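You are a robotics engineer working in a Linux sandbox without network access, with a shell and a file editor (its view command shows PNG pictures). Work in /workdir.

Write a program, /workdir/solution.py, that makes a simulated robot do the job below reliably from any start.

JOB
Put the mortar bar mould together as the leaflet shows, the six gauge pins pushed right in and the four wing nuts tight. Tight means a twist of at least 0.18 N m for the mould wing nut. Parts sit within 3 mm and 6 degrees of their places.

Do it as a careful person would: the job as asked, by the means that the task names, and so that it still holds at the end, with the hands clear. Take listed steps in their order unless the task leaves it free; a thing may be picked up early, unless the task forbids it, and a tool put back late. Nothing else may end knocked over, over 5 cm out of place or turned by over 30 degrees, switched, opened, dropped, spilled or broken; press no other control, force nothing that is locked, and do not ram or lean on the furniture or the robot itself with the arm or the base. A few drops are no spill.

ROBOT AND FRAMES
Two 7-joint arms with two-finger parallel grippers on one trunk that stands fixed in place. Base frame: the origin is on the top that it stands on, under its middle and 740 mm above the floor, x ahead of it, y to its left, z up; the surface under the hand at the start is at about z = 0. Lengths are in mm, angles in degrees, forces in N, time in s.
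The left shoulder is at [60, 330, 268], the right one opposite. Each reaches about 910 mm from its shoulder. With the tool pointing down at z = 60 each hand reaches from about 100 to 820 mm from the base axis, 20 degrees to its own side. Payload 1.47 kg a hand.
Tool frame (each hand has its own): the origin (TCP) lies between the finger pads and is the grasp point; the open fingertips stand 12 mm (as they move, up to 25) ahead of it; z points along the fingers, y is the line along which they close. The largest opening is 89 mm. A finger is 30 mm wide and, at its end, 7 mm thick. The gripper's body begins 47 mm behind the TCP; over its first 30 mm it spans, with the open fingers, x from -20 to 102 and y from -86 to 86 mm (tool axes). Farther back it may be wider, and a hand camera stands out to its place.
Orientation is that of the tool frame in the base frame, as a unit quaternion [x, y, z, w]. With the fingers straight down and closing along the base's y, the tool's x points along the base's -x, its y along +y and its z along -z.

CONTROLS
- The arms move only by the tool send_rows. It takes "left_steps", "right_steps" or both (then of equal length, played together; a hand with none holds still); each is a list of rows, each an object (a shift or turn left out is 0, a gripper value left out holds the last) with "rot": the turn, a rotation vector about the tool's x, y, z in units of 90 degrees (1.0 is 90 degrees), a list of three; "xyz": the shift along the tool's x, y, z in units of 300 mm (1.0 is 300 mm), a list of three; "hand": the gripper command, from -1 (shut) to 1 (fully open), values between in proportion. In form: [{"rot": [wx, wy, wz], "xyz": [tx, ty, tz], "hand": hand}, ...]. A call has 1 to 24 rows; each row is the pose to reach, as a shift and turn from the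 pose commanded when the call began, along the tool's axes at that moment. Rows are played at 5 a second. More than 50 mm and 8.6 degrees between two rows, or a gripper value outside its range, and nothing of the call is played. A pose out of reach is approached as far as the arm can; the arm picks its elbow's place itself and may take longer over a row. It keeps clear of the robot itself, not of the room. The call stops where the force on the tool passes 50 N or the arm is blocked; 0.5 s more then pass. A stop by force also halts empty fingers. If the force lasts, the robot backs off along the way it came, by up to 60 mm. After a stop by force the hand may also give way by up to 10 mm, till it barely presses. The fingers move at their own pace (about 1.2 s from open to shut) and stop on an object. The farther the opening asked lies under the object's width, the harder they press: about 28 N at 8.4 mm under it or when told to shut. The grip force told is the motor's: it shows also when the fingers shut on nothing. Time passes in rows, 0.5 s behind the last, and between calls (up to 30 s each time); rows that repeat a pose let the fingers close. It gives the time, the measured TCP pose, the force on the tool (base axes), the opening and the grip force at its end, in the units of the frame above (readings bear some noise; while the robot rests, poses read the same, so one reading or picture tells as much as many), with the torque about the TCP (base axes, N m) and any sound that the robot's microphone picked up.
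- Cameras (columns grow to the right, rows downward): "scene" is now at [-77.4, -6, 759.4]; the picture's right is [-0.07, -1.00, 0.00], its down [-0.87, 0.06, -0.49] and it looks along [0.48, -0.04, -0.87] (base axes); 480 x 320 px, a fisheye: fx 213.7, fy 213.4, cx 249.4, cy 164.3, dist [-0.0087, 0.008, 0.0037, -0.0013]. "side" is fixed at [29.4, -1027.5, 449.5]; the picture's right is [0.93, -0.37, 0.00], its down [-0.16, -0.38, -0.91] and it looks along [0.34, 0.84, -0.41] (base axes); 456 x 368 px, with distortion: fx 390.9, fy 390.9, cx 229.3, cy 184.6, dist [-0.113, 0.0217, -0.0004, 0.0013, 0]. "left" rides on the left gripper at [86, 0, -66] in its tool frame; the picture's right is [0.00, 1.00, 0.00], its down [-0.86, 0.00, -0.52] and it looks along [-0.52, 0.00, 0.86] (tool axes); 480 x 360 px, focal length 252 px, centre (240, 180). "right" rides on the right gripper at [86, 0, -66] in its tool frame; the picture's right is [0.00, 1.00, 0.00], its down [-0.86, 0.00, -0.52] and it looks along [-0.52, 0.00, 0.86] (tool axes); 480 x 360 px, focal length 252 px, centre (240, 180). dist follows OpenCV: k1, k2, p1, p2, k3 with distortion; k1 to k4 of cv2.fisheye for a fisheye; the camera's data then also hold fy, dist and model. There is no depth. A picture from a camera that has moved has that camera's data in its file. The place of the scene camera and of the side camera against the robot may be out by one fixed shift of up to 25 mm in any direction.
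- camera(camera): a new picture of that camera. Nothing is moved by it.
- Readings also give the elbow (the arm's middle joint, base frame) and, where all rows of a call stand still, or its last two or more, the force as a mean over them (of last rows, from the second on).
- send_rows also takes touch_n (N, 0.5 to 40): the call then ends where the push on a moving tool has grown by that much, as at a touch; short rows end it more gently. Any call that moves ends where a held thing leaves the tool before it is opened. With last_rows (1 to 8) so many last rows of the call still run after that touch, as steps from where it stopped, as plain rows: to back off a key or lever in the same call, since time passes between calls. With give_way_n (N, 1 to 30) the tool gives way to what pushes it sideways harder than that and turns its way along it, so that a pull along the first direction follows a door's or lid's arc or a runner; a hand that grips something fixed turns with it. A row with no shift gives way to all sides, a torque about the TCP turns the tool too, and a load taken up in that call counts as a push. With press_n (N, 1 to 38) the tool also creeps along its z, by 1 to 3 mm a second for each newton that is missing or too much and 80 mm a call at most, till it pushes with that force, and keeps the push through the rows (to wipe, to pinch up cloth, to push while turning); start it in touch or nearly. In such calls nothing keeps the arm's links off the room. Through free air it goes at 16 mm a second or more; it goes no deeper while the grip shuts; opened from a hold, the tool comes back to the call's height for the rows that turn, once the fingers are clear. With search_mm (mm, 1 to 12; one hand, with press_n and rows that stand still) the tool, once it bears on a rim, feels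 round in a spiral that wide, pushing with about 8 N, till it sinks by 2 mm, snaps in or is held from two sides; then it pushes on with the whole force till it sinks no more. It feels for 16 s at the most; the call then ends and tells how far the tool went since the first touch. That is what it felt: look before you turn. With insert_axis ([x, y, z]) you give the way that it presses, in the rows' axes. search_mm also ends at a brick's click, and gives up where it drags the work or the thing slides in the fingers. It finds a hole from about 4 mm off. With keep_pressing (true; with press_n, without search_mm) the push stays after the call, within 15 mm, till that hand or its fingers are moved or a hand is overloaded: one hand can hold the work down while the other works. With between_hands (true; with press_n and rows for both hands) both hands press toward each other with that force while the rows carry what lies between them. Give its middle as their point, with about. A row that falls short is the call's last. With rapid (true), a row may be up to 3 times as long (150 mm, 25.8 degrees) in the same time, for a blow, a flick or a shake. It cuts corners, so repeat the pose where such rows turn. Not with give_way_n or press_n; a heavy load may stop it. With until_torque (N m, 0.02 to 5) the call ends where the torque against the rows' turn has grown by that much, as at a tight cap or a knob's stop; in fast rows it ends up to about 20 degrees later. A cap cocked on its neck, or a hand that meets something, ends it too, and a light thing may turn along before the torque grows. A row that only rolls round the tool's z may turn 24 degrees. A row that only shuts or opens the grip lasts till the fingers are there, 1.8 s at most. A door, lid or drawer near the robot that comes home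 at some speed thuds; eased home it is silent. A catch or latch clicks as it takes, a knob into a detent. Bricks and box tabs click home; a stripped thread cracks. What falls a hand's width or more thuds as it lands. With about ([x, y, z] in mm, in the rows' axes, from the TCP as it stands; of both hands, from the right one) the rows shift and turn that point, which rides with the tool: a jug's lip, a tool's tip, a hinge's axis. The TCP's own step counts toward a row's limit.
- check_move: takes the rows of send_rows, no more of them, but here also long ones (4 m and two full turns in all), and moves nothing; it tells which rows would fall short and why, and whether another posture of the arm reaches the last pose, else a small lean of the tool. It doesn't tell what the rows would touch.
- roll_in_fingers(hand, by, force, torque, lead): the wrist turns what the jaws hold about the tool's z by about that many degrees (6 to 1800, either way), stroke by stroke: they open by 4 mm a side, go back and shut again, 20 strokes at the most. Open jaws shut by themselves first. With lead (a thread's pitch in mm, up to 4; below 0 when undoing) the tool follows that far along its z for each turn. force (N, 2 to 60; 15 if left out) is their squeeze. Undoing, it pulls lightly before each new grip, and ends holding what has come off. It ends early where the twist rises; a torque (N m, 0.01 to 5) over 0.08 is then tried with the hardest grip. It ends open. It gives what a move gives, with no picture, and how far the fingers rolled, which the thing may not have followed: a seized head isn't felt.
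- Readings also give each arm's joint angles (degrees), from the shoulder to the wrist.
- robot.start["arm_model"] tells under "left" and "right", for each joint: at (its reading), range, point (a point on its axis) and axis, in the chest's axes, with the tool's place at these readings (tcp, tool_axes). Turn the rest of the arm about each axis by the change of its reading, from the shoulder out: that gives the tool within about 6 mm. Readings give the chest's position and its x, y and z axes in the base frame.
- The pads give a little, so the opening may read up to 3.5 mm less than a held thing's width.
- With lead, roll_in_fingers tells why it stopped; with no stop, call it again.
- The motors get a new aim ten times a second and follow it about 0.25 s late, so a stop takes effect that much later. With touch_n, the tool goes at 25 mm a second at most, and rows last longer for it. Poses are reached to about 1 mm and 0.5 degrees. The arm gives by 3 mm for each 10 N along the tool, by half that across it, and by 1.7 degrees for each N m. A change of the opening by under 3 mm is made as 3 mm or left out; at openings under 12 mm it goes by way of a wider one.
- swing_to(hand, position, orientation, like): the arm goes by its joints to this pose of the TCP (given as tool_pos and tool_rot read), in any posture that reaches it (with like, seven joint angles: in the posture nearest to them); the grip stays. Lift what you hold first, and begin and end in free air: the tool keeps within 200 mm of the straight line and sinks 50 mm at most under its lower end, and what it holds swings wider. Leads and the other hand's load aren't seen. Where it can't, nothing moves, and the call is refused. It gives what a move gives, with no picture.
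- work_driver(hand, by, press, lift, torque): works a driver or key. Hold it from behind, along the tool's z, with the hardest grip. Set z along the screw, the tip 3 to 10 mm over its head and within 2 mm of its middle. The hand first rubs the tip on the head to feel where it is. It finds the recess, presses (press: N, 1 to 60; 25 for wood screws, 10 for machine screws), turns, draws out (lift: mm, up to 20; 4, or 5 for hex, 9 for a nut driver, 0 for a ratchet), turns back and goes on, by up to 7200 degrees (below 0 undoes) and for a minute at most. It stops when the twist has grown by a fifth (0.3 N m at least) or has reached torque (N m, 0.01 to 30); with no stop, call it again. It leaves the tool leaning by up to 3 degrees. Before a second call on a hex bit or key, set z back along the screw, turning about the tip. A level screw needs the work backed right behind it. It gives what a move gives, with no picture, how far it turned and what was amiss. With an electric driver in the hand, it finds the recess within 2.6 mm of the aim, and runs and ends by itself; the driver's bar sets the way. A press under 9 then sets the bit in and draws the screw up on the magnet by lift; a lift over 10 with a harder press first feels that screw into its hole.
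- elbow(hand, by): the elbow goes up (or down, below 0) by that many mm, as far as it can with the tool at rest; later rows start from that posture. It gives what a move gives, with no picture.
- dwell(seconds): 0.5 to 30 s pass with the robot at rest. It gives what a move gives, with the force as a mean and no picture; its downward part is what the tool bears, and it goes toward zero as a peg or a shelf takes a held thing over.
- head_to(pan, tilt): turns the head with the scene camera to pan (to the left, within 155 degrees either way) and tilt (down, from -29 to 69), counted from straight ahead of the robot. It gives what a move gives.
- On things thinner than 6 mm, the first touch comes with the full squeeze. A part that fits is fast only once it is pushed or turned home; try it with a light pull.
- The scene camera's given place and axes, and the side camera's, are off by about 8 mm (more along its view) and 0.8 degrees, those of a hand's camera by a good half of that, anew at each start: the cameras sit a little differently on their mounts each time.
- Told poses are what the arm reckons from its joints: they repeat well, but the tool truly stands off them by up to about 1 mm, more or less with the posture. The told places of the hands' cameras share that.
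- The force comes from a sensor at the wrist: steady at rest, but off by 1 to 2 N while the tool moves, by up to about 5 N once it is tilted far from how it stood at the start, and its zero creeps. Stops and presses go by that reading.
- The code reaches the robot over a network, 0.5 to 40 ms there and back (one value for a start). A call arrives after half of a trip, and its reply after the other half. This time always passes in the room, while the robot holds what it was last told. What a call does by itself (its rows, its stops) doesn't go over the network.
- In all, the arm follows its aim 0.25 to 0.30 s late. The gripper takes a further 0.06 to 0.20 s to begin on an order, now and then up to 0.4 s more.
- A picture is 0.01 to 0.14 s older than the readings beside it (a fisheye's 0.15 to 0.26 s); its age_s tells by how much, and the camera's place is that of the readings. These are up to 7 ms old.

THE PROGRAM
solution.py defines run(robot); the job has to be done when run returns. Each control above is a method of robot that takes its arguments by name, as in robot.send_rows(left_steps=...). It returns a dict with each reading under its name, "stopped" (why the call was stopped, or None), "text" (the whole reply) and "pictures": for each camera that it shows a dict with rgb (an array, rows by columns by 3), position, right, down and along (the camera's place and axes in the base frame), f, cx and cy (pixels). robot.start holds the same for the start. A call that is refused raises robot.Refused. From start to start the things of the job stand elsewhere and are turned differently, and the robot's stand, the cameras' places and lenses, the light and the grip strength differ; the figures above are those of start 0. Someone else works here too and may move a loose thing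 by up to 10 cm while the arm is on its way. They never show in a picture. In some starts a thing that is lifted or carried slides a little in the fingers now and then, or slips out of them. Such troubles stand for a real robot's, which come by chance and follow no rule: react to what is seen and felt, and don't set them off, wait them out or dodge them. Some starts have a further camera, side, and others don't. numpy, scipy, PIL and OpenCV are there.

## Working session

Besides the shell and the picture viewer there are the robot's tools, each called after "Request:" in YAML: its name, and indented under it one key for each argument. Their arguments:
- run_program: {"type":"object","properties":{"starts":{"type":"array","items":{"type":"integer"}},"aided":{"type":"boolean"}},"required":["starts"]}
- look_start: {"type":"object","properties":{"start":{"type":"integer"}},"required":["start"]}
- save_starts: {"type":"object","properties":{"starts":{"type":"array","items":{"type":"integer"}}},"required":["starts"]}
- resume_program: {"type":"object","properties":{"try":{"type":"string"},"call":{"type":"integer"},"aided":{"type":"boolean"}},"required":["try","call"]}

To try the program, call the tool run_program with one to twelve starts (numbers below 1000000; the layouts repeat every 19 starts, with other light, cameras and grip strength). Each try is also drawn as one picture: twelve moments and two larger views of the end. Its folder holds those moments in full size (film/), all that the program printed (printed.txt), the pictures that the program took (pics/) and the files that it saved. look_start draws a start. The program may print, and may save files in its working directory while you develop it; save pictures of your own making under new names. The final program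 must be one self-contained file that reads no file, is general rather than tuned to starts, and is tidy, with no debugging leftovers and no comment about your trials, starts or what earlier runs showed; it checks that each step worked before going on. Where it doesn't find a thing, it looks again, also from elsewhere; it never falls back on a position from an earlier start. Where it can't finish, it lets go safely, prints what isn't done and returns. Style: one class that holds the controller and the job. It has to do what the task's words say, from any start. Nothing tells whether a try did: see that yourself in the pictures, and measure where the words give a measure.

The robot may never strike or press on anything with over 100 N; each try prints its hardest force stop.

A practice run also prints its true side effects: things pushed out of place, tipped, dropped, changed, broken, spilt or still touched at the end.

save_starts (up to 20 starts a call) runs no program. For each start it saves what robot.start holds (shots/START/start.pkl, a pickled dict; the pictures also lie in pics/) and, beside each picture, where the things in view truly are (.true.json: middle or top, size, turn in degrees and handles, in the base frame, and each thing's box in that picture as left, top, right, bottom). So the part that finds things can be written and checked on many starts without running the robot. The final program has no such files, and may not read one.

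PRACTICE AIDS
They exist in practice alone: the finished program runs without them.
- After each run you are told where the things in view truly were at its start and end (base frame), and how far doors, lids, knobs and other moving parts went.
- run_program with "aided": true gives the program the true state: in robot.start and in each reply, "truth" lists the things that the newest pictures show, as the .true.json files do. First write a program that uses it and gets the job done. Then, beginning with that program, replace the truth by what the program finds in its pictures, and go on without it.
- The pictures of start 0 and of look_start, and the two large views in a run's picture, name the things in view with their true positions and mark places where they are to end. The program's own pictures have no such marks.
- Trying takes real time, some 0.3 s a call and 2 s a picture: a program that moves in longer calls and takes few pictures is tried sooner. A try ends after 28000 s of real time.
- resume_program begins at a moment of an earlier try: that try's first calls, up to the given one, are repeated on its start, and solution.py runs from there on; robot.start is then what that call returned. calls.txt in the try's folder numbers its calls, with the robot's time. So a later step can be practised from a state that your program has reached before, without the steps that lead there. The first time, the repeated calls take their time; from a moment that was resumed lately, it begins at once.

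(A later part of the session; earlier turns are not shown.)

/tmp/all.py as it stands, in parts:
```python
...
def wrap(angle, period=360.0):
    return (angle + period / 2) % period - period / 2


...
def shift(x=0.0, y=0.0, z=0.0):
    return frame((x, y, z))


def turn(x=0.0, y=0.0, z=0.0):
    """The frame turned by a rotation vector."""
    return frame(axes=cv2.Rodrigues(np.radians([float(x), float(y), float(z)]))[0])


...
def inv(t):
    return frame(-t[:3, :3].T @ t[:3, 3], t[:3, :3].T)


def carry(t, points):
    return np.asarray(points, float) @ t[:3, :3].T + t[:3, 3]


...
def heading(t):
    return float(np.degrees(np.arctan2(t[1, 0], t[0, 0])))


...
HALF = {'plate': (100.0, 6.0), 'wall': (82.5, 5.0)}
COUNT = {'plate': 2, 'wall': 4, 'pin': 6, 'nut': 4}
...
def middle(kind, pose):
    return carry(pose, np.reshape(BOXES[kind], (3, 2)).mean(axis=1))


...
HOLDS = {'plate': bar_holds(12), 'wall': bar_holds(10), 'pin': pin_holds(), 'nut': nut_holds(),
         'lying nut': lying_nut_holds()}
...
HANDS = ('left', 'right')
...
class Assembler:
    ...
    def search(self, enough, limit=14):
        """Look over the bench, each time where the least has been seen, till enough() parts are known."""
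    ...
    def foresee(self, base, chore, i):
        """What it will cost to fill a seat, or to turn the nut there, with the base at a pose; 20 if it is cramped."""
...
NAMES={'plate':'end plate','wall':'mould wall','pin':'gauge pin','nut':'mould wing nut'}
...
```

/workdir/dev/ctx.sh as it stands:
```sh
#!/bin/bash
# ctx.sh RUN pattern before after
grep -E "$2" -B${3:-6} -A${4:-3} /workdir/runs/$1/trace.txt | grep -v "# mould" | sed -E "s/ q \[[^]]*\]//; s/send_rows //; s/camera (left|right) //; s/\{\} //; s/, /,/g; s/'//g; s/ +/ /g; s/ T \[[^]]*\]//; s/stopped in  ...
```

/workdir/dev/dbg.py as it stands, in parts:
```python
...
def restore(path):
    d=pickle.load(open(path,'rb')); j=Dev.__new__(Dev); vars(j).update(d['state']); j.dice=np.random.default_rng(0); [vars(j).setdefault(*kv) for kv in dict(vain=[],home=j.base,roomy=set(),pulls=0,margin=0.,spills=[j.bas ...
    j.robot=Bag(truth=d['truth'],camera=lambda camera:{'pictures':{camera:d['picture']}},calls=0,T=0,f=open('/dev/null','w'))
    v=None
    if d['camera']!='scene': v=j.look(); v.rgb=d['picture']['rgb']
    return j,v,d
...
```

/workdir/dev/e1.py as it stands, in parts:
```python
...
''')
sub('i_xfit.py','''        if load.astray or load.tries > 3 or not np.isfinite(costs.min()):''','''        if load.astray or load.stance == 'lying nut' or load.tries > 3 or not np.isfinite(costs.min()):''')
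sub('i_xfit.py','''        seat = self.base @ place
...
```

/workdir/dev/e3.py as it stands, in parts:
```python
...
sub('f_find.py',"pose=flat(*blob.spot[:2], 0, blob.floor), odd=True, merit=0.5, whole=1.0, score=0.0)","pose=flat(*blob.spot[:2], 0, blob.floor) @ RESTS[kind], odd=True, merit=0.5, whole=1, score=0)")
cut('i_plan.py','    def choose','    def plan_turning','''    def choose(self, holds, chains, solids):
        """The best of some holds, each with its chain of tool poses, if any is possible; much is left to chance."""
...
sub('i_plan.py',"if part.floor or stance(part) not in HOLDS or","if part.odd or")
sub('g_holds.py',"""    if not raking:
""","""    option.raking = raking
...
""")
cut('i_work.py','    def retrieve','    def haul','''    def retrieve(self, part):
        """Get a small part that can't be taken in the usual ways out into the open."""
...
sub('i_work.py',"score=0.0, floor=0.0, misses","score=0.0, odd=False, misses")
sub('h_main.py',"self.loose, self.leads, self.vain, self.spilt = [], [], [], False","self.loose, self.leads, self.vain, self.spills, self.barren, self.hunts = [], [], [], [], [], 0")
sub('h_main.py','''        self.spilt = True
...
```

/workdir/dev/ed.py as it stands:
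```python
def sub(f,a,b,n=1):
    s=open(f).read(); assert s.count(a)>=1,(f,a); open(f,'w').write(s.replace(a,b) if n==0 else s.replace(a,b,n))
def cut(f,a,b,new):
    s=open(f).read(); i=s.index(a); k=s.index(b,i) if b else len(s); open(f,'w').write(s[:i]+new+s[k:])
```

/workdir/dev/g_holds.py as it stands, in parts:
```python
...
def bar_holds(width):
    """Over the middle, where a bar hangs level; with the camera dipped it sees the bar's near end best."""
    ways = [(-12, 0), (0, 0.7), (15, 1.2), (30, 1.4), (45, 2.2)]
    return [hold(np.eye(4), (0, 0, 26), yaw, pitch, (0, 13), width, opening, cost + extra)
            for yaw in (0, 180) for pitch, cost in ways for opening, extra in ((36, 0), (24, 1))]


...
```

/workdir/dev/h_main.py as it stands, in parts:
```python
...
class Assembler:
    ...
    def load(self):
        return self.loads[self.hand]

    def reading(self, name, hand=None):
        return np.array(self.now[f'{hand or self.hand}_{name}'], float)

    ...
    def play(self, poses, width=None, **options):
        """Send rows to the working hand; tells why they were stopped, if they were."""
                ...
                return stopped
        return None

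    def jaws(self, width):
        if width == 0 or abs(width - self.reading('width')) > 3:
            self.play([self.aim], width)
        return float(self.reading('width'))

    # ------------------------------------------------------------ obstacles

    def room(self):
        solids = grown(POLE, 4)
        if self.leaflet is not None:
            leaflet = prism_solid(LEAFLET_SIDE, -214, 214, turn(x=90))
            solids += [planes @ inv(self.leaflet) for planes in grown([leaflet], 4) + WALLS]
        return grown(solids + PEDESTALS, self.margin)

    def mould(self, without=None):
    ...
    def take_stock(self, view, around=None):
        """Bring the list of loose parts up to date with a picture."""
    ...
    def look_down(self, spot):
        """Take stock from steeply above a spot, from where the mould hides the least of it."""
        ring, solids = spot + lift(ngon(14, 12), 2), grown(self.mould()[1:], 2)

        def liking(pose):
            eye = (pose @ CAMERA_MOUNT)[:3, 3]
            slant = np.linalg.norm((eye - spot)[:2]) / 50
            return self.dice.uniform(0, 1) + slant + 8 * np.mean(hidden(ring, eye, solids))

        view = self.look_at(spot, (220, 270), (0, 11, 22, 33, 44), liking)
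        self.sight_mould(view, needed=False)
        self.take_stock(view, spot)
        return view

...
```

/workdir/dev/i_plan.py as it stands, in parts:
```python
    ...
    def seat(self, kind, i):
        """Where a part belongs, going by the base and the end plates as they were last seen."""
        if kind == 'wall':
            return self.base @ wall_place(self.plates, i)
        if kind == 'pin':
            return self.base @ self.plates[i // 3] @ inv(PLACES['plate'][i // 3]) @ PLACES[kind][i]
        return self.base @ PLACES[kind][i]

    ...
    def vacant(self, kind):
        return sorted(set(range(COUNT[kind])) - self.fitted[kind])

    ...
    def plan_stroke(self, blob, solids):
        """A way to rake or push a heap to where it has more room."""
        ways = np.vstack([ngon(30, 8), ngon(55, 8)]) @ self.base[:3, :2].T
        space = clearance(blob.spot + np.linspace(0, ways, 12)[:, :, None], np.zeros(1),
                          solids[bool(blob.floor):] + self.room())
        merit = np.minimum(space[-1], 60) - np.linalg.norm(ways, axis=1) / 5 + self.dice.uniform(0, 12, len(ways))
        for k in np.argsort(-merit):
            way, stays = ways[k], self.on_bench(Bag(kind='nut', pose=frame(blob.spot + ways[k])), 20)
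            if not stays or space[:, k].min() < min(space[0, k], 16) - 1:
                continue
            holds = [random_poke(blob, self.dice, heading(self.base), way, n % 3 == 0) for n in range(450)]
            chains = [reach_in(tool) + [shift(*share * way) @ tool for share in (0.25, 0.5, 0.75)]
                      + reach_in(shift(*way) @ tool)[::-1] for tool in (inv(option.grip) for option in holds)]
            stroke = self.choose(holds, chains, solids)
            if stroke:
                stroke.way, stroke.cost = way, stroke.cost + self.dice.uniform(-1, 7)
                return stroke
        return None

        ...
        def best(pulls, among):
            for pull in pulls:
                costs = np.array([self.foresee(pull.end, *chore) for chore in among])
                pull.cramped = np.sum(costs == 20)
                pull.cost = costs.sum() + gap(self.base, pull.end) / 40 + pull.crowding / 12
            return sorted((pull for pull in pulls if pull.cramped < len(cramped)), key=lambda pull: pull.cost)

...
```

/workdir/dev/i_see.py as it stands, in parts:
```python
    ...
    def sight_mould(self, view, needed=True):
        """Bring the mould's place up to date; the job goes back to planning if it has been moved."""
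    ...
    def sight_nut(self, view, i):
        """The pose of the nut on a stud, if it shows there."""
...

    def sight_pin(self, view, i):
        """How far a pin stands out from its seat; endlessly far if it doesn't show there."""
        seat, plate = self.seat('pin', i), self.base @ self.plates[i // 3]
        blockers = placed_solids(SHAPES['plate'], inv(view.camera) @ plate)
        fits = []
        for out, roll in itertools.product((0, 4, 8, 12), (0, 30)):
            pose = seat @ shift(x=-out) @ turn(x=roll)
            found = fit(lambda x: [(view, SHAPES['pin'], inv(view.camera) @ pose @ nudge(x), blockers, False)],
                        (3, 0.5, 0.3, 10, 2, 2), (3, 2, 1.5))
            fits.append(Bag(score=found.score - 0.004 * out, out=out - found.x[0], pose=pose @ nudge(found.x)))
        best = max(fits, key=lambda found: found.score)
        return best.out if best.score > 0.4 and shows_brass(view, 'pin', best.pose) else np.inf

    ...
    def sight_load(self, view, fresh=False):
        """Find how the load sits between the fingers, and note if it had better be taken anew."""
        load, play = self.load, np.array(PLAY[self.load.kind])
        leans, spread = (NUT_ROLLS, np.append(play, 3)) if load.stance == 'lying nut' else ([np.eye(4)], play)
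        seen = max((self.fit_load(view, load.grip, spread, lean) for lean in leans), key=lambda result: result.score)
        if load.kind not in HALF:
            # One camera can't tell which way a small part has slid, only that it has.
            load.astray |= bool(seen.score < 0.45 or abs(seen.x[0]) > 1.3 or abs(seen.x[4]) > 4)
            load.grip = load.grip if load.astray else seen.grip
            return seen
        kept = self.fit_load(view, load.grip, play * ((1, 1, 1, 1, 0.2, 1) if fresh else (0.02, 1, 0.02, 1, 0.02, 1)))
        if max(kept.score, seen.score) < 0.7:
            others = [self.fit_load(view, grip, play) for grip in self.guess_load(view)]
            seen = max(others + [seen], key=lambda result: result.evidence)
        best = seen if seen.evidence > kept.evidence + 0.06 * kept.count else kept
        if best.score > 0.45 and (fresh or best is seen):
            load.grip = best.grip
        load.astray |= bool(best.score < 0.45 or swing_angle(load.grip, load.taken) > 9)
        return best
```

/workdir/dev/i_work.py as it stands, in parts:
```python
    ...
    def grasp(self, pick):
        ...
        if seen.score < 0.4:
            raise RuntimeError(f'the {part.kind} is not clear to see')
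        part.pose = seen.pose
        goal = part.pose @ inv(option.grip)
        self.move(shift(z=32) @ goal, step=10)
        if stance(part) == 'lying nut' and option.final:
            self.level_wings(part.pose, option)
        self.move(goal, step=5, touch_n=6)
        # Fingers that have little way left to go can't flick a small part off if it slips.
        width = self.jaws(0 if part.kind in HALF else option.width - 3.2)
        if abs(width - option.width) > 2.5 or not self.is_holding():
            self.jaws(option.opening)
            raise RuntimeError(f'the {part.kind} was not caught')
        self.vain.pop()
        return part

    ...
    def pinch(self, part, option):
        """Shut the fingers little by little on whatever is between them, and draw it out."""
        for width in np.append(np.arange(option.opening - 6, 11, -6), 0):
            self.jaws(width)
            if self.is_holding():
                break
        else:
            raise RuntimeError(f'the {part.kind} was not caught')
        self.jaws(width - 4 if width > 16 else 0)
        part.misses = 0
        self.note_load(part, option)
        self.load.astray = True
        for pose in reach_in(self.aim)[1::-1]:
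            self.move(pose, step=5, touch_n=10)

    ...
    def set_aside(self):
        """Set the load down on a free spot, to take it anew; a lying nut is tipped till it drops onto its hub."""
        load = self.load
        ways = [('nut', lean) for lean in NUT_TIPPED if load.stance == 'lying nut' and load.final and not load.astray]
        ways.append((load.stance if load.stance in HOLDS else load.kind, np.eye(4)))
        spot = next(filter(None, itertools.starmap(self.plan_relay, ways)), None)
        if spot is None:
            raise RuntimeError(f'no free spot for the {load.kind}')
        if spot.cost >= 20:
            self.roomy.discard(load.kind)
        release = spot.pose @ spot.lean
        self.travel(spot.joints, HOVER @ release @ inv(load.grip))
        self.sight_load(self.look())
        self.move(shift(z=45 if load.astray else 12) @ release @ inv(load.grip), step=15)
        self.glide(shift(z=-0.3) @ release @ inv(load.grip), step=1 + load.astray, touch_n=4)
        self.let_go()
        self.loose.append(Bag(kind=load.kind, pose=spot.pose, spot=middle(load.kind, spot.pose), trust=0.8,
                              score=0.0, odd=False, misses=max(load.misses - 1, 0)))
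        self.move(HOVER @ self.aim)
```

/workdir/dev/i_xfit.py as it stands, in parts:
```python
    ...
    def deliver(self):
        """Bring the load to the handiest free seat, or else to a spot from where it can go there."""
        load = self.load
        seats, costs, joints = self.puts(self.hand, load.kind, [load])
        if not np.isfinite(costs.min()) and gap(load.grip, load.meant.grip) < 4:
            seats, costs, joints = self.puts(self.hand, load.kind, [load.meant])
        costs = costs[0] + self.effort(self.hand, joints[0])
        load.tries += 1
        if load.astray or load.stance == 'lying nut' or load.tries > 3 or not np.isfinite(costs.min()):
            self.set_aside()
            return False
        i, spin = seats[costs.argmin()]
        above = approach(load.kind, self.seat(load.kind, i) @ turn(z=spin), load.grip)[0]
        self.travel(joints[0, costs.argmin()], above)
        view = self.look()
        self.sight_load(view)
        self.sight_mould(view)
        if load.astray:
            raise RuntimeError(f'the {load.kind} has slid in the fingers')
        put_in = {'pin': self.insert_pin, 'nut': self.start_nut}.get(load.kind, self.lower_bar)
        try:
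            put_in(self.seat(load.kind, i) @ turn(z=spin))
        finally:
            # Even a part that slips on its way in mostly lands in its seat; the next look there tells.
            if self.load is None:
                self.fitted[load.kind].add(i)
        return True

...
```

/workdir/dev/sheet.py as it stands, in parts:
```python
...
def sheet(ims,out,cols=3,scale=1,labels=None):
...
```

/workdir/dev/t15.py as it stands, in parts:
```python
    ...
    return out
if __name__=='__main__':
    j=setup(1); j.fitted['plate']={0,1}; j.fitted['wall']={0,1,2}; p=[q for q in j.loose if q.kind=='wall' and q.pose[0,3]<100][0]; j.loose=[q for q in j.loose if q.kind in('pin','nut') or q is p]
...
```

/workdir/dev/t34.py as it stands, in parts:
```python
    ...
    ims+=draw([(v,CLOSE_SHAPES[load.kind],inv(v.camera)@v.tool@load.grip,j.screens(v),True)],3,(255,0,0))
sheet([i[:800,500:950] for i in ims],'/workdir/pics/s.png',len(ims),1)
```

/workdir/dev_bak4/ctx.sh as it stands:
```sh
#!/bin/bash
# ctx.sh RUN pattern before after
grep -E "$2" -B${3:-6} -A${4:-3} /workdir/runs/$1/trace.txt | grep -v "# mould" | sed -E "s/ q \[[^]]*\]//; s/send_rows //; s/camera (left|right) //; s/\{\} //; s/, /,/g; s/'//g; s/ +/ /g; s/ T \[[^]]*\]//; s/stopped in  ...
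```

```bash
cd /workdir/dev; W=125 ./ctx.sh 048_start57 "(pin|nut) slipped" 3 0 | grep -v "^[0-9]* v[0-9]" | sed -E 's/: the held thing.*/ LEFT/; s/\[fit_next,//; s/dropping,//'
```

```text
317 right 3 t 558.5 [382.7,42.6,50.4] F [0.4,-0.2,-0.9] w 16.1 5.3 
318 right 24 {8} t 563.9 [382.1,38.5,50.4] F [0.2,0.2,-0.5] w 15.6 4.2 
319 right 24 {6} t 569.2 [378.5,18.4,50.7] F [0.7,1.2,0.2] w 13.9 2.0 
 # MISHAP (the pin slipped out of the fingers) deliver,insert_pin,feel_in,wiggle,play,check_load]
--
376 left 7 {6} t 664.7 [425.4,112.7,26.6] F [0.3,0.8,0.9] w 31.7 0.0 
377 left 1 t 665.8 [425.4,112.9,26.5] F [0.2,0.8,0.9] w 16.1 5.2 
378 left 7 t 667.4 [425.6,113.4,107.8] F [-0.2,0.8,0.9] w 12.7 0.1 stop 6  LEFT
 # MISHAP (the pin slipped out of the fingers) pick_up,pick_up,move,glide,play,check_load]
--
 # load pin 0.82 110 [-0.3 -0.1 0. 0.9 0.3 0.1] err[-1.4 0.6 -0.2] yaw0.8 tilt0
435 swing_to right 0 t 757.4 [373.9,-88.8,135.3] F [3.9,-4.7,-1.7] w 11.5 0.1 stopped  LEFT
 # MISHAP (the pin slipped out of the fingers) deliver,travel,check_load]
--
476 left 5 t 826.2 [244.5,-208.0,82.8] F [-0.2,0.9,0.5] w 16.1 4.4 
477 left 3 t 827.4 [244.9,-210.4,50.6] F [0.0,0.9,0.9] w 16.1 4.7 
478 left 3 t 828.5 [243.9,-207.2,52.0] F [0.1,0.7,0.7] w 16.1 3.6 
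 # MISHAP (the pin slipped out of the fingers) deliver,insert_pin,feel_in,line_up,move,glide,play,check_lo
--
553 left 7 {6} t 968.9 [321.1,120.6,26.2] F [-0.1,0.2,0.8] w 31.9 0.1 
554 left 1 t 974.4 [321.0,120.6,26.1] F [-0.2,0.4,1.0] w 16.1 4.3 
555 left 7 t 976.4 [320.4,121.5,126.4] F [0.3,0.5,0.8] w 16.1 3.7 
 # MISHAP (the pin slipped out of the fingers) pick_up,pick_up,move,glide,play,check_load]
--
564 left 1 t 1005.5 [259.2,-97.1,45.5] F [1.5,0.1,3.5] w 21.1 6.0 
565 left 1 t 1006.5 [259.3,-97.2,45.6] F [0.8,0.3,4.5] w 20.9 19.3 
566 left 10 {10} t 1007.5 [258.9,-96.8,58.1] F [0.1,0.7,1.3] w 13.7 0.0 stop 4  LEFT
 # MISHAP (the pin slipped out of the fingers) retrieve,retrieve,pinch,move,glide,play,check_load]
--
672 left 7 {6} t 1241.9 [310.3,127.8,26.9] F [-0.1,0.3,0.9] w 31.9 0.0 
673 left 1 t 1247.5 [310.3,127.8,26.9] F [-0.2,0.3,0.9] w 16.1 4.4 
674 left 7 t 1248.8 [309.5,127.7,93.7] F [-0.1,0.6,0.7] w 12.7 0.1 stop 5  LEFT
 # MISHAP (the pin slipped out of the fingers) pick_up,pick_up,move,glide,play,check_load]
--
702 left 5 t 1307.0 [292.5,-216.2,82.9] F [-0.2,0.5,0.7] w 16.1 4.6 
703 left 3 t 1308.1 [292.0,-218.6,51.5] F [0.0,0.7,0.5] w 16.1 5.0 
704 left 3 t 1309.3 [293.1,-215.7,51.5] F [-0.4,0.3,0.7] w 16.1 3.9 
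 # MISHAP (the pin slipped out of the fingers) deliver,insert_pin,feel_in,line_up,move,glide,play,check_lo
--
836 left 3 t 1538.7 [245.1,-205.7,50.8] F [-0.2,0.6,0.5] w 16.1 4.9 
837 left 24 {8} t 1544.0 [245.7,-201.7,51.0] F [0.1,0.8,0.8] w 16.1 5.5 
838 left 24 {6} t 1549.4 [248.3,-180.2,51.7] F [-0.8,-0.6,1.0] w 13.9 2.6 
 # MISHAP (the pin slipped out of the fingers) deliver,insert_pin,feel_in,wiggle,play,check_load]
--
855 left 7 {6} t 1580.6 [422.1,162.9,27.6] F [0.3,0.8,1.0] w 29.5 0.1 
856 left 1 t 1581.8 [422.0,162.9,27.5] F [0.2,1.0,1.1] w 12.5 5.5 
857 left 7 t 1583.2 [422.7,162.8,94.1] F [-0.2,1.2,0.3] w 8.4 0.0 stop 5  LEFT
 # MISHAP (the nut slipped out of the fingers) pick_up,pick_up,move,glide,play,check_load]
--
944 right 4 {6} t 1736.7 [425.2,-238.1,22.9] F [-0.2,0.8,0.3] w 49.9 0.1 
945 right 1 t 1737.8 [425.2,-238.3,24.4] F [-0.9,-0.7,2.6] w 35.5 4.5 
946 right 7 t 1739.8 [424.7,-238.9,122.9] F [-0.3,0.4,-1.4] w 35.5 4.0 
 # MISHAP (the nut slipped out of the fingers) pick_up,pick_up,move,glide,play,check_load]
--
 # load nut 0.72 165 [-0.1 0. 0. -0.3 0.3 1.7] err[-11.5 121.3 36.2] yaw88.5 tilt0
 # ASIDE lying nut False 1 [1176 t=2166.5 real=3337]
1177 swing_to left 0 t 2172.6 [451.3,126.1,168.9] F [0.2,1.3,0.1] w 35.5 4.0 
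 # MISHAP (the nut slipped out of the fingers) deliver,set_aside,set_aside,travel,check_load]
--
 # load nut 0.70 167 [ 0.1 -0.1 0. 0. -0.8 1. ] err[ 81.4 167.1 35.4] yaw-4.4 tilt0
 # ASIDE lying nut False 1 [1198 t=2203.0 real=3392]
1199 swing_to left 0 t 2210.1 [530.2,81.6,162.5] F [0.1,1.0,-0.2] w 35.3 3.7 
 # MISHAP (the nut slipped out of the fingers) deliver,set_aside,set_aside,travel,check_load]
--
 # ASIDE lying nut False 1 [1256 t=2299.5 real=3531]
1257 swing_to left 0 t 2306.8 [529.3,126.8,155.3] F [0.3,0.9,0.3] w 36.0 4.2 
1258 swing_to left 0 t 2308.6 [387.0,75.5,142.2] F [0.1,0.6,0.0] w 36.0 3.8 
 # MISHAP (the nut slipped out of the fingers) deliver,set_aside,set_aside,travel,check_load]
--
1270 left 7 {6} t 2322.9 [285.3,101.8,24.5] F [0.2,0.6,0.5] w 49.9 0.1 
1271 left 1 t 2328.4 [285.2,102.3,24.8] F [-1.2,1.2,3.0] w 35.3 4.1 
1272 left 7 t 2330.4 [285.0,102.2,124.7] F [0.3,0.8,0.4] w 35.3 3.8 
 # MISHAP (the nut slipped out of the fingers) pick_up,pick_up,move,glide,play,check_load]
--
1390 left 4 {6} t 2533.4 [411.3,131.7,23.9] F [0.5,0.6,0.3] w 49.9 0.0 
1391 left 1 t 2539.0 [411.3,131.3,25.1] F [-0.2,1.3,4.2] w 36.0 5.0 
1392 left 7 t 2540.4 [411.0,131.6,102.4] F [0.6,0.4,1.0] w 31.9 0.1 stop 6  LEFT
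 # MISHAP (the nut slipped out of the fingers) pick_up,pick_up,move,glide,play,check_load]
```

```bash
cd /workdir/dev; cat > t37.py <<'E'
import re,glob,sys,collections,numpy as np
for f in sorted(sum((glob.glob(f'/workdir/runs/{r}*/trace.txt') for r in sys.argv[1:]),[])):
    D=collections.defaultdict(list); sl=collections.Counter()
    for l in open(f):
        m=re.search(r' w ([\d.]+) ([\d.]+) q',l)
        if m and float(m[2])>1.5:
            w=float(m[1]); k='bar' if 9.5<w<10.5 else 'pin' if 15.5<w<16.6 else 'wing' if 35<w<37 else 'hub' if 12.3<w<12.9 else 'shut' if w<.5 else None
            if k: D[k].append(float(m[2]))
        m=re.search(r'the (\w+) slipped',l)
        if m: sl[m[1]]+=1
    print(f[14:25],*[f'{k} {np.percentile(D[k],5):.1f}/{np.median(D[k]):.1f}' for k in('bar','pin','wing','hub','shut') if D[k]],dict(sl))
E
python3 t37.py 044 045 047 048
```

```text
044_start10 bar 27.4/27.9 pin 16.3/18.4 wing 16.0/17.2 hub 16.7/27.8 shut 20.9/22.6 {}
045_start19 bar 27.4/27.8 pin 16.2/16.9 wing 17.0/17.7 hub 27.3/27.9 shut 21.1/22.5 {'nut': 1}
045_start20 bar 27.6/27.9 pin 16.2/18.2 wing 16.4/17.7 hub 16.5/22.2 shut 16.2/22.1 {'pin': 1, 'nut': 2}
045_start21 bar 27.2/27.8 pin 18.1/18.5 wing 15.7/17.4 shut 17.1/22.4 {'nut': 3}
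045_start22 bar 27.4/27.9 pin 16.4/17.9 wing 16.7/17.8 hub 16.7/27.8 shut 21.9/22.6 {'nut': 2}
045_start28 bar 27.4/27.9 pin 16.2/18.2 shut 22.1/22.6 {'pin': 1}
045_start33 bar 27.5/27.9 shut 22.4/22.4 {'plate': 1}
045_start34 bar 27.4/28.0 pin 16.3/16.9 wing 16.2/18.1 hub 27.2/27.9 shut 18.0/22.4 {}
045_start35 bar 24.3/24.9 pin 15.9/16.3 wing 17.3/18.2 shut 18.3/20.1 {'nut': 2}
045_start36 bar 27.4/27.8 pin 17.4/18.4 wing 16.7/17.8 hub 16.9/27.9 shut 19.3/22.3 {'pin': 1}
045_start37 bar 27.5/28.0 pin 16.5/18.5 wing 16.7/18.4 hub 27.4/27.9 shut 21.3/22.5 {}
047_start0/ wing 16.6/17.2 hub 15.9/16.5 {}
047_start2/ wing 16.4/16.9 hub 15.5/16.1 {}
047_start3/ wing 16.4/17.1 {}
047_start7/ wing 17.1/17.4 hub 15.3/16.1 {}
048_start57 bar 20.5/20.9 pin 4.2/5.2 wing 3.8/5.1 hub 5.2/20.6 shut 12.2/16.1 {'pin': 9, 'nut': 7}
048_start58 bar 27.5/27.9 pin 16.4/18.3 wing 16.5/17.4 shut 20.9/22.5 {'plate': 2, 'pin': 1, 'nut': 2}
048_start59 bar 27.5/27.9 pin 16.1/17.7 wing 16.8/17.2 hub 15.2/16.0 shut 20.7/22.4 {}
048_start60 bar 27.5/27.8 pin 16.4/18.2 wing 16.7/18.0 hub 15.5/27.6 shut 20.7/22.5 {'wall': 1, 'pin': 1, 'nut': 2}
048_start61 bar 26.4/26.9 pin 15.7/17.7 wing 16.6/17.5 hub 14.2/15.0 shut 21.1/22.0 {'nut': 1}
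048_start62 bar 26.5/26.9 pin 15.3/17.8 wing 16.8/17.4 shut 21.0/22.0 {}
048_start63 bar 27.5/27.9 pin 16.3/18.3 wing 16.5/17.4 hub 15.7/27.6 shut 19.2/22.5 {'nut': 1}
048_start64 bar 27.4/27.9 pin 16.2/17.3 wing 16.2/16.9 hub 16.1/27.6 shut 20.4/22.4 {}
048_start65 bar 27.5/27.9 pin 16.0/17.9 wing 16.2/16.9 hub 15.8/27.7 shut 20.3/22.2 {'pin': 1}
048_start66 bar 27.4/27.9 pin 17.2/18.4 shut 21.8/22.7 {'plate': 1, 'wall': 1}
048_start67 bar 23.3/23.9 pin 18.1/18.7 wing 16.8/17.2 hub 17.2/17.7 shut 17.8/19.4 {}
048_start68 bar 27.4/27.9 {}
```

```bash
cd /workdir/dev; for s in 58 60 61 63 65; do echo == $s; W=125 ./ctx.sh 048_start$s "(pin|nut) slipped" 3 0 | grep -v "^[0-9]* v[0-9]" | sed -E 's/: the held thing.*/ LEFT/; s/\[fit_next,//; s/dropping,//'; done
```

```text
== 58
482 left 3 t 824.4 [504.6,184.8,49.9] F [-0.5,0.0,-0.3] w 15.6 17.9 
483 left 3 t 825.5 [504.9,180.5,50.2] F [-0.5,0.1,-0.6] w 15.6 17.6 
484 left 24 {8} t 831.5 [505.3,176.6,50.8] F [-0.6,0.1,-0.2] w 12.7 0.0 stop 24  LEFT
 # MISHAP (the pin slipped out of the fingers) deliver,insert_pin,feel_in,wiggle,play,check_load]
--
 # load nut 0.83 140 [-0.3 0.1 0. 0.1 0.1 0.4] err[ 0.7 0.2 -0.6] yaw-1.3 tilt90
 # ASIDE lying nut False 1 [697 t=1217.4 real=1985]
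698 swing_to right 0 t 1226.0 [237.1,45.1,126.2] F [-0.1,-0.8,0.8] w 33.2 0.1 stopped  LEFT
 # MISHAP (the nut slipped out of the fingers) deliver,set_aside,set_aside,travel,check_load]
--
 # load nut 0.74 163 [-0.2 0.1 -0. -0.3 0.1 1.5] err[ 1.1 -0.6 0.6] yaw-1.6 tilt90
 # ASIDE lying nut False 1 [736 t=1286.8 real=2104]
737 swing_to right 0 t 1296.2 [249.6,91.5,201.1] F [-0.3,-0.3,1.1] w 32.5 0.0 stopped  LEFT
 # MISHAP (the nut slipped out of the fingers) deliver,set_aside,set_aside,travel,check_load]
== 60
336 right 7 {6} t 564.6 [405.9,-312.1,27.0] F [0.4,0.9,-0.2] w 31.6 0.0 
337 right 1 t 565.9 [406.0,-312.1,27.3] F [0.4,0.9,-0.1] w 16.1 18.8 
338 right 7 t 567.7 [405.7,-312.9,122.2] F [0.3,0.8,-0.3] w 12.8 0.1 stop 7  LEFT
 # MISHAP (the pin slipped out of the fingers) pick_up,pick_up,move,glide,play,check_load]
--
637 left 7 {6} t 1080.6 [523.3,150.1,24.1] F [0.4,-0.2,0.3] w 49.6 0.0 
638 left 1 t 1082.0 [523.6,150.0,25.3] F [0.0,-1.2,2.7] w 36.0 18.1 
639 left 7 t 1083.3 [522.2,150.3,86.6] F [0.1,-0.2,-0.1] w 31.2 0.1 stop 5  LEFT
 # MISHAP (the nut slipped out of the fingers) pick_up,pick_up,move,glide,play,check_load]
--
653 left 7 {6} t 1099.4 [536.8,147.9,24.0] F [0.2,-0.1,0.2] w 49.9 0.1 
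654 left 1 t 1100.7 [537.3,147.9,25.4] F [-0.7,0.2,2.7] w 35.5 17.1 
655 left 7 t 1102.7 [536.5,148.3,124.5] F [0.2,-0.4,0.3] w 32.4 0.0 stop 7  LEFT
 # MISHAP (the nut slipped out of the fingers) pick_up,pick_up,move,glide,play,check_load]
== 61
1326 right 9 {10} t 2633.6 [464.1,-114.7,82.1] F [0.8,-2.9,-0.5] w 11.9 26.5 stop 3 : the force on the tool changed by as muc
 # MISHAP ("a move was cut short: stop 3 : the force on the tool changed by as much as was asked; the commanded pose now lies
1327 right 8 {20} t 2635.3 [461.6,-113.5,97.6] F [-4.5,-3.1,2.7] w 0.0 21.0 stop 6 : the force on the tool changed by as much
 # MISHAP (the nut slipped out of the fingers) [play,check_load]
== 63
767 right 1 t 1362.6 [282.7,282.1,77.3] F [-3.0,1.6,1.3] w 24.0 14.3 
768 right 1 t 1363.5 [281.3,282.1,77.3] F [-4.2,0.8,1.6] w 22.8 23.8 
769 right 10 {10} t 1364.5 [284.7,281.2,92.8] F [-0.4,-0.5,2.3] w 14.8 0.8 stop 4  LEFT
 # MISHAP (the nut slipped out of the fingers) retrieve,retrieve,pinch,move,glide,play,check_load]
== 65
428 left 1 t 759.1 [274.2,-51.5,43.5] F [-0.3,-0.3,2.3] w 29.7 0.0 
429 left 1 t 760.5 [274.4,-52.3,45.4] F [0.5,-1.3,5.1] w 21.6 4.1 
430 left 10 {10} t 761.5 [274.1,-51.7,56.3] F [-0.3,0.6,-0.5] w 24.0 0.1 stop 4  LEFT
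 # MISHAP (the pin slipped out of the fingers) retrieve,retrieve,pinch,move,glide,play,check_load]
```

```bash
cd /workdir/dev; cat > t38.py <<'E'
from dbg import *
import re
seen={}
for r in sorted(glob.glob('/workdir/runs/0*_start*'),reverse=True):
    s=int(r.split('start')[1])%19
    if s in seen or not os.path.exists(r+'/v022.pkl'): continue
    try: j,v,d=restore(r+'/v022.pkl')
    except Exception: continue
    if j.leaflet is None or j.base is None or any(j.fitted[k] for k in('wall','pin','nut')): continue
    seen[s]=r; j.loads={h:None for h in HANDS}; out=[]
    for lim in (99,20):
        for k in HALF:
            for o in HOLDS[k]: o.final=o.pitch<lim
        out.append([round(j.foresee(j.base,k,i),1) for k in HALF for i in range(COUNT[k])])
    print(s,r[14:],*np.array(out))
E
timeout 570 python3 t38.py
```

```text
11 048_start68 [0. 0. 0. 0. 0. 0.] [0. 0. 0. 0. 0. 0.]
10 048_start67 [0. 0. 0. 0. 0. 0.] [0. 0. 0. 0. 0. 0.]
9 048_start66 [0. 0. 0. 0. 0. 0.] [0. 0. 0. 0. 0. 0.]
8 048_start65 [0. 0. 0. 0. 0. 0.] [0. 0. 0. 0. 0. 0.]
7 048_start64 [0. 0. 0. 0. 0. 0.] [0. 0. 0. 0. 0. 0.]
6 048_start63 [0. 0. 0. 0. 0. 0.] [0. 0. 0. 0. 0. 0.]
5 048_start62 [0. 0. 0. 0. 0. 0.] [0. 0. 0. 0. 0. 0.]
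4 048_start61 [0. 0. 0. 0. 0. 0.] [0. 0. 0. 0. 0. 0.]
3 048_start60 [0. 0. 0. 0. 0. 0.] [0. 0. 0. 0. 0. 0.]
2 048_start59 [0. 0. 0. 0. 0. 0.] [0. 0. 0. 0. 0. 0.]
1 048_start58 [0. 0. 0. 0. 0. 0.] [0. 0. 0. 0. 0. 0.]
0 048_start57 [0. 0. 0. 0. 0. 0.] [0. 0. 0. 0. 0. 0.]
18 046_start56 [0. 0. 0. 0. 0. 0.] [0. 0. 0. 0. 0. 0.]
17 046_start55 [0. 0. 0. 0. 0. 0.] [0. 0. 0. 0. 0. 0.]
14 046_start52 [0. 0. 0. 0. 0. 0.] [0. 0. 0. 0. 0. 0.]
16 045_start35 [0. 0. 0. 0. 0. 0.] [0. 0. 0. 0. 0. 0.]
15 045_start34 [0. 0. 0. 0. 0. 0.] [0. 0. 0. 0. 0. 0.]
13 041_start13 [0. 0. 0. 0. 0. 0.] [0. 0. 0. 0. 0. 0.]
12 041_start12 [0. 0. 0. 0. 0. 0.] [0. 0. 0. 0. 0. 0.]
```

```bash
cd /workdir/dev; grep -n "NUT_TIPPED" -A2 e_parts.py; grep -n "def heap" -B45 -A50 f_find.py
```

```text
17:NUT_TIPPED = [shift(y=-6) @ turn(x=tilt) @ shift(y=6) for tilt in (22, 27)]
18-NUT_NOD = shift(0, -6, 11) @ turn(x=23) @ shift(0, 6, -11)
19-PLACES = {
300-        for yaw in range(0, yaws, 15):
301-            pose = flat(*blob.spot[:2], yaw) @ rest
302-            aside = brass_match(view, kind, pose @ lean, patch, corner)[1]
303-            pose = shift(*(on_plane(view, blob.pixel + aside, blob.spot[2]) - blob.spot)) @ pose
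304-            merit = brass_match(view, kind, pose @ lean, patch, corner)[0]
305-            merit -= 0.3 * (clearance(carry(pose, body[:, :3]), body[:, 3], blockers) < -5)
306-            rated.append(Bag(kind=kind, pose=pose, lean=lean, merit=merit))
307-        options += sorted(rated, key=lambda option: -option.merit)[:2]
308-    lead, things = max(option.merit for option in options), []
309-    for option in [option for option in options if option.merit > lead - 0.12]:
310-        thing = fit_flat(view, option.kind, option.pose, blockers, (2, 2, 10, 0.3), (2.5, 2, 1.5), [option.lean])
311-        thing.merit = brass_match(view, thing.kind, thing.pose @ thing.lean, patch, corner)[0]
312-        thing.merit += 0.2 * (thing.score - 0.7)
313-        things.append(thing)
314-    return max(things, key=lambda thing: thing.merit)
315-
316-
317-def find_blobs(view, around=None):
318-    """Patches of brass colour that don't belong to the mould, each with the level it seems to rest on."""
319-    brass = brass_map(view) * view.plain
320-    labels, _ = ndimage.label(ndimage.binary_dilation(brass > 0.5, iterations=2))
321-    blobs = []
322-    for i, box in enumerate(ndimage.find_objects(labels)):
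323-        own = brass[box] * (labels[box] == i + 1)
324-        pixels = np.argwhere(own > 0.5)[:, ::-1] + (box[1].start, box[0].start)
325-        pixel = np.array(ndimage.center_of_mass(own))[::-1] + (box[1].start, box[0].start)
326-        floor = next((z for z, share in ((MOULD_TOP, 0.3), (BASE_TOP, 0.5))
327-                      if sample(view.tops[z], pixels).mean() > share), 0.0)
328-        spot = on_plane(view, pixel, floor + 8)
329-        scale = view.f[0] / carry(inv(view.camera), spot)[2]
330-        area = own.sum() / scale ** 2
331-        if not 45 < area < 1200 or scale < 0.4 or (around is not None and np.linalg.norm((spot - around)[:2]) > 150):
332-            continue
333-        corner = np.maximum(pixel - 34 * scale, 0).astype(int)
334-        window = np.s_[corner[1]:int(pixel[1] + 34 * scale), corner[0]:int(pixel[0] + 34 * scale)]
335-        own = labels[window] == i + 1
336-        patch = np.maximum(brass[window] * own, ndimage.binary_fill_holes(own & (brass[window] > 0.5)) * 0.9)
337-        inside = min(box[0].start, box[1].start, brass.shape[0] - box[0].stop, brass.shape[1] - box[1].stop) > 0
338-        framed, whole = (inside and np.all(mask[window][ndimage.binary_dilation(own)] > 0.5)
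339-                         for mask in (view.free, view.floor))
340-        blobs.append(Bag(pixel=pixel, patch=patch, corner=corner, spot=spot, floor=floor, area=area, whole=whole,
341-                         clear=framed and scale > 0.55, points=on_plane(view, pixels, floor + 8)))
342-    return blobs
343-
344-
345:def heap(kind, blob):
346-    """A small part that lies in some odd way or place: nothing is known of it but its outline."""
347-    return Bag(kind=kind, pose=flat(*blob.spot[:2], 0, blob.floor) @ RESTS[kind], odd=True, merit=0.5, whole=1, score=0)
348-
349-
350-def find_brass(view, blockers, around=None, fallen=None):
351-    """Pins and nuts on the bench; if one of a kind has fallen, whatever else is of brass may be that one."""
352-    things = []
353-    for blob in find_blobs(view, around):
354-        if not blob.floor and 70 < blob.area < 900:
355-            rests = BRASS_RESTS + [('nut', NUT_UPTURNED, 180, np.eye(4))] * (fallen == 'nut')
356-            thing = match_brass(view, blob, rests, blockers)
357-            thing.whole, thing.odd = 1.0 if blob.whole else 0.7 * (thing.kind == fallen), thing.pose[2, 2] < -0.5
358-            if thing.merit > 0.4 and (thing.score > 0.5 or blob.whole) and (thing.whole or not fallen):
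359-                things.append(thing)
360-                continue
361-        if fallen and blob.clear:
362-            things.append(heap(fallen, blob))
363-    return things
364-
```

```bash
cd /workdir/dev; python3 - <<'E'
from ed import sub,cut
sub('g_holds.py','''    """Over the middle, where a bar hangs level; with the camera dipped it sees the bar's near end best."""''','''    """Over the middle, where a bar hangs level; only a camera that sees the near end can tell how it goes in."""''')
sub('g_holds.py','width, opening, cost + extra)\n            for yaw in (0, 180) for pitch, cost in ways','width, opening, cost + extra, pitch < 20)\n            for yaw in (0, 180) for pitch, cost in ways')
sub('i_see.py','if max(kept.score, seen.score) < 0.7:','if load.final and max(kept.score, seen.score) < 0.7:')
sub('i_see.py','''    def sight_pin(self''','''    def sight_studs(self, view):
        """A nut that falls above a stud may land on it."""
        if self.spills and not self.vacant('pin'):
            self.fitted['nut'] |= {i for i in self.vacant('nut') if self.sight_nut(view, i) is not None}

    def sight_pin(self''')
sub('h_main.py','''        self.sight_mould(view, needed=False)
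        self.take_stock(view, spot)''','''        self.sight_mould(view, needed=False)
        self.sight_studs(view)
        self.take_stock(view, spot)''')
sub('i_xfit.py','''        self.sight_mould(view)
        if load.astray:
''','''        self.sight_mould(view)
        self.sight_studs(view)
        if i in self.fitted[load.kind]:
            return False
        if load.astray:
''')
sub('h_main.py','''    # ------------------------------------------------------------ obstacles
''','''    def squeeze(self, width, least=0.0):
        """Shut the fingers in steps till they grip well: with little way left to go they can't flick a part off."""
        for width in np.arange(width, least - 3.9, -4):
            self.play([self.aim], width)
            if self.reading('grip_force') > 12:
                break
        return float(self.reading('width'))

    # ------------------------------------------------------------ obstacles
''')
sub('i_work.py','''        # Fingers that have little way left to go can't flick a small part off if it slips.
        width = self.jaws(0 if part.kind in HALF else option.width - 3.2)
''','''        width = self.jaws(0) if part.kind in HALF else self.squeeze(option.width - 3.2, option.width - 11)
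''')
cut('i_work.py','''        for width in np.append(np.arange(option.opening - 6''','''        part.misses = 0
''','''        if self.squeeze(option.opening - 5) < 2:
            raise RuntimeError(f'the {part.kind} was not caught')
''')
sub('i_work.py','''        ways.append((load.stance if''','''        if load.stance == 'odd' and load.kind == 'pin':
            # It may stand on its head, and then has to fall over.
            ways.append(('pin', inv(load.grip) @ shift(z=-8) @ turn(y=40 if load.pitch <= 0 else -40) @ load.grip))
        ways.append((load.stance if''')
sub('i_plan.py','''        for k in np.argsort(-merit):
''','''        if np.all(np.abs(carry(inv(self.base), blob.spot)[:2]) < 80):
            merit -= 0.4 * np.abs(carry(inv(self.base), blob.spot + ways)[:, 0])
        for k in np.argsort(-merit):
''')
E
grep -n "def pinch" -A12 i_work.py; cat ed.py; python3 - <<'E'
from dbg import *
import time
for run in ('048_start59','048_start61','048_start62','048_start67'):
    L=[l for l in open(f'/workdir/runs/{run}/trace.txt')]
    k=[i for i,l in enumerate(L) if 'DROP nut' in l]
    for i in k:
        for l in [l for l in L[i:] if ' camera ' in l][:1]+[l for l in L[i:] if ' camera ' in l and "'deliver']" in l][:1]:
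            j,v,d=restore(f'/workdir/runs/{run}/'+l.split()[3]+'.pkl'); t=time.time()
            j.sight_mould(v,False); a=set(j.fitted['nut']); j.sight_studs(v)
            tr=[i for i in range(4) for t_ in d['truth'] if t_['name']==NAMES['nut'] and np.linalg.norm(np.array(t_['centre'])-j.seat('nut',i)[:3,3])<25]
            print(run,L[i].split()[3],l.split()[3],d['where'][-1],a,'->',j.fitted['nut'],'truth',tr,round(time.time()-t,1))
E
```

```text
129:    def pinch(self, part, option):
130-        """Shut the fingers little by little on whatever is between them, and draw it out."""
131-        if self.squeeze(option.opening - 5) < 2:
132-            raise RuntimeError(f'the {part.kind} was not caught')
133-        part.misses = 0
134-        self.note_load(part, option)
135-        self.load.astray = True
136-        for pose in reach_in(self.aim)[1::-1]:
137-            self.move(pose, step=5, touch_n=10)
138-
139-    def haul(self, way):
140-        """Draw what the fingers hold along the bench, without bearing down on it."""
141-        goal, free = self.tool()[:3, 3] + way, self.reading('ft_force')
def sub(f,a,b,n=1):
    s=open(f).read(); assert s.count(a)>=1,(f,a); open(f,'w').write(s.replace(a,b) if n==0 else s.replace(a,b,n))
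def cut(f,a,b,new):
    s=open(f).read(); i=s.index(a); k=s.index(b,i) if b else len(s); open(f,'w').write(s[:i]+new+s[k:])
048_start59 line v133 look_at {2} -> {2, 3} truth [2, 3] 1.3
048_start59 line v142 deliver {2} -> {2, 3} truth [2, 3] 1.5
048_start59 above v155 look_at {1, 2} -> {1, 2, 3} truth [1, 2, 3] 1.0
048_start59 above v163 deliver {1, 2} -> {1, 2, 3} truth [1, 2, 3] 0.5
048_start61 above v154 look_at {2, 3} -> {0, 2, 3} truth [0, 2] 0.8
048_start61 above v162 deliver {2, 3} -> {0, 2, 3} truth [0, 2] 0.5
048_start62 near v126 look_at set() -> set() truth [] 1.6
048_start62 near v135 deliver set() -> set() truth [] 1.4
048_start62 above v153 locate {0, 2} -> {0, 2, 3} truth [0, 2, 3] 1.2
048_start62 above v167 deliver {0, 2} -> {0, 2, 3} truth [2, 3] 1.1
048_start67 above v158 look_at set() -> {2} truth [2] 1.7
048_start67 above v162 deliver set() -> set() truth [2] 1.7
048_start67 near v171 look_at {3} -> {2, 3} truth [2, 3] 1.6
048_start67 near v179 deliver {3} -> {2, 3} truth [2, 3] 0.8
```

```bash
cd /workdir/dev; cat > t39.py <<'E'
from dbg import *
def cases(runs=('046',)):
    out=[]
    for f in sorted(sum((glob.glob(f'/workdir/runs/{r}*/trace.txt') for r in runs),[])):
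        mode=None
        for l in open(f):
            if '# DROP' in l: mode=l.split()[3]
            if '# VIEWS' in l:
                w=l.split(); out.append(Bag(run=f[14:-10],kind=w[2],n=int(w[3]),spot=np.array(list(map(float,w[4:7]))),mode=mode))
    return out
if __name__=='__main__':
    ims=[]
    for k,c in enumerate(cases()):
        j,v,d=restore(f'/workdir/runs/{c.run}/v{c.n:03d}.pkl')
        L=[t for t in d['truth'] if t['name']==NAMES[c.kind] and all(np.linalg.norm(np.array(t['centre'])-middle(c.kind,j.seat(c.kind,i)))>4 for i in j.fitted[c.kind])]
        t=min(L,key=lambda t:np.linalg.norm(np.array(t['centre'])-c.spot)) if L else None
        print(k,c.run,c.kind,c.mode,t and carry(inv(j.base),t['centre']).round(),t and (round(wrap(t['yaw']-heading(j.base),180)),t['tilt']))
        im=v.rgb.copy(); cv2.putText(im,str(k),(5,25),0,1,(255,0,0),2); ims.append(im)
    print(t)
    sheet(ims[:15],'/workdir/pics/s.png',5,.8); sheet(ims[15:],'/workdir/pics/s2.png',5,.8)
E
python3 t39.py
```

```text
0 046_start38 wall over [-3. -0. 32.] (-8, 0)
1 046_start38 wall near [-2. -2. 32.] (-7, 0)
2 046_start40 plate line [55.  6. 18.] (3, 90)
3 046_start40 plate over [55.  6. 18.] (-26, 90)
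4 046_start40 wall above [  42. -105.   38.] (2, 6)
5 046_start40 wall line [ -2. -74.  44.] (1, 0)
6 046_start41 wall above [-15. -49.  55.] (1, 16)
7 046_start41 wall line [ -6. -22.  53.] (1, 15)
8 046_start41 wall lift [224.  79.  21.] (-61, 0)
9 046_start44 wall over [-3. 50. 37.] (-6, 90)
10 046_start44 wall lift [424.  58.  20.] (-9, 0)
11 046_start44 wall line [ -0. -25.  55.] (0, 9)
12 046_start45 wall lift [   3. -384.   20.] (-60, 0)
13 046_start45 wall near [ 31. -35.  56.] (-12, 18)
14 046_start45 wall near [ 25. -56.  41.] (-13, 93)
15 046_start52 wall lift [ 162. -152.   20.] (13, 0)
16 046_start52 wall near [-35. -13.  42.] (-34, 100)
17 046_start52 wall line [  6. -75.  52.] (0, 15)
18 046_start55 wall line [-5. -8. 38.] (-2, 90)
19 046_start55 wall near [  48. -138.    5.] (7, 90)
20 046_start55 wall over [21. 92. 17.] (44, 90)
21 046_start56 wall above [-15.  -5.  54.] (2, 16)
22 046_start56 wall above [-8. -2. 53.] (1, 15)
23 046_start56 wall line [  6. -26.  58.] (2, 19)
{'name': 'mould wall', 'centre': [337.0, 38.0, 58.0], 'size': [165.0, 10.0, 40.0], 'yaw': 99.0, 'tilt': 19, 'foot_top_z': [12.0, 104.0]}
```

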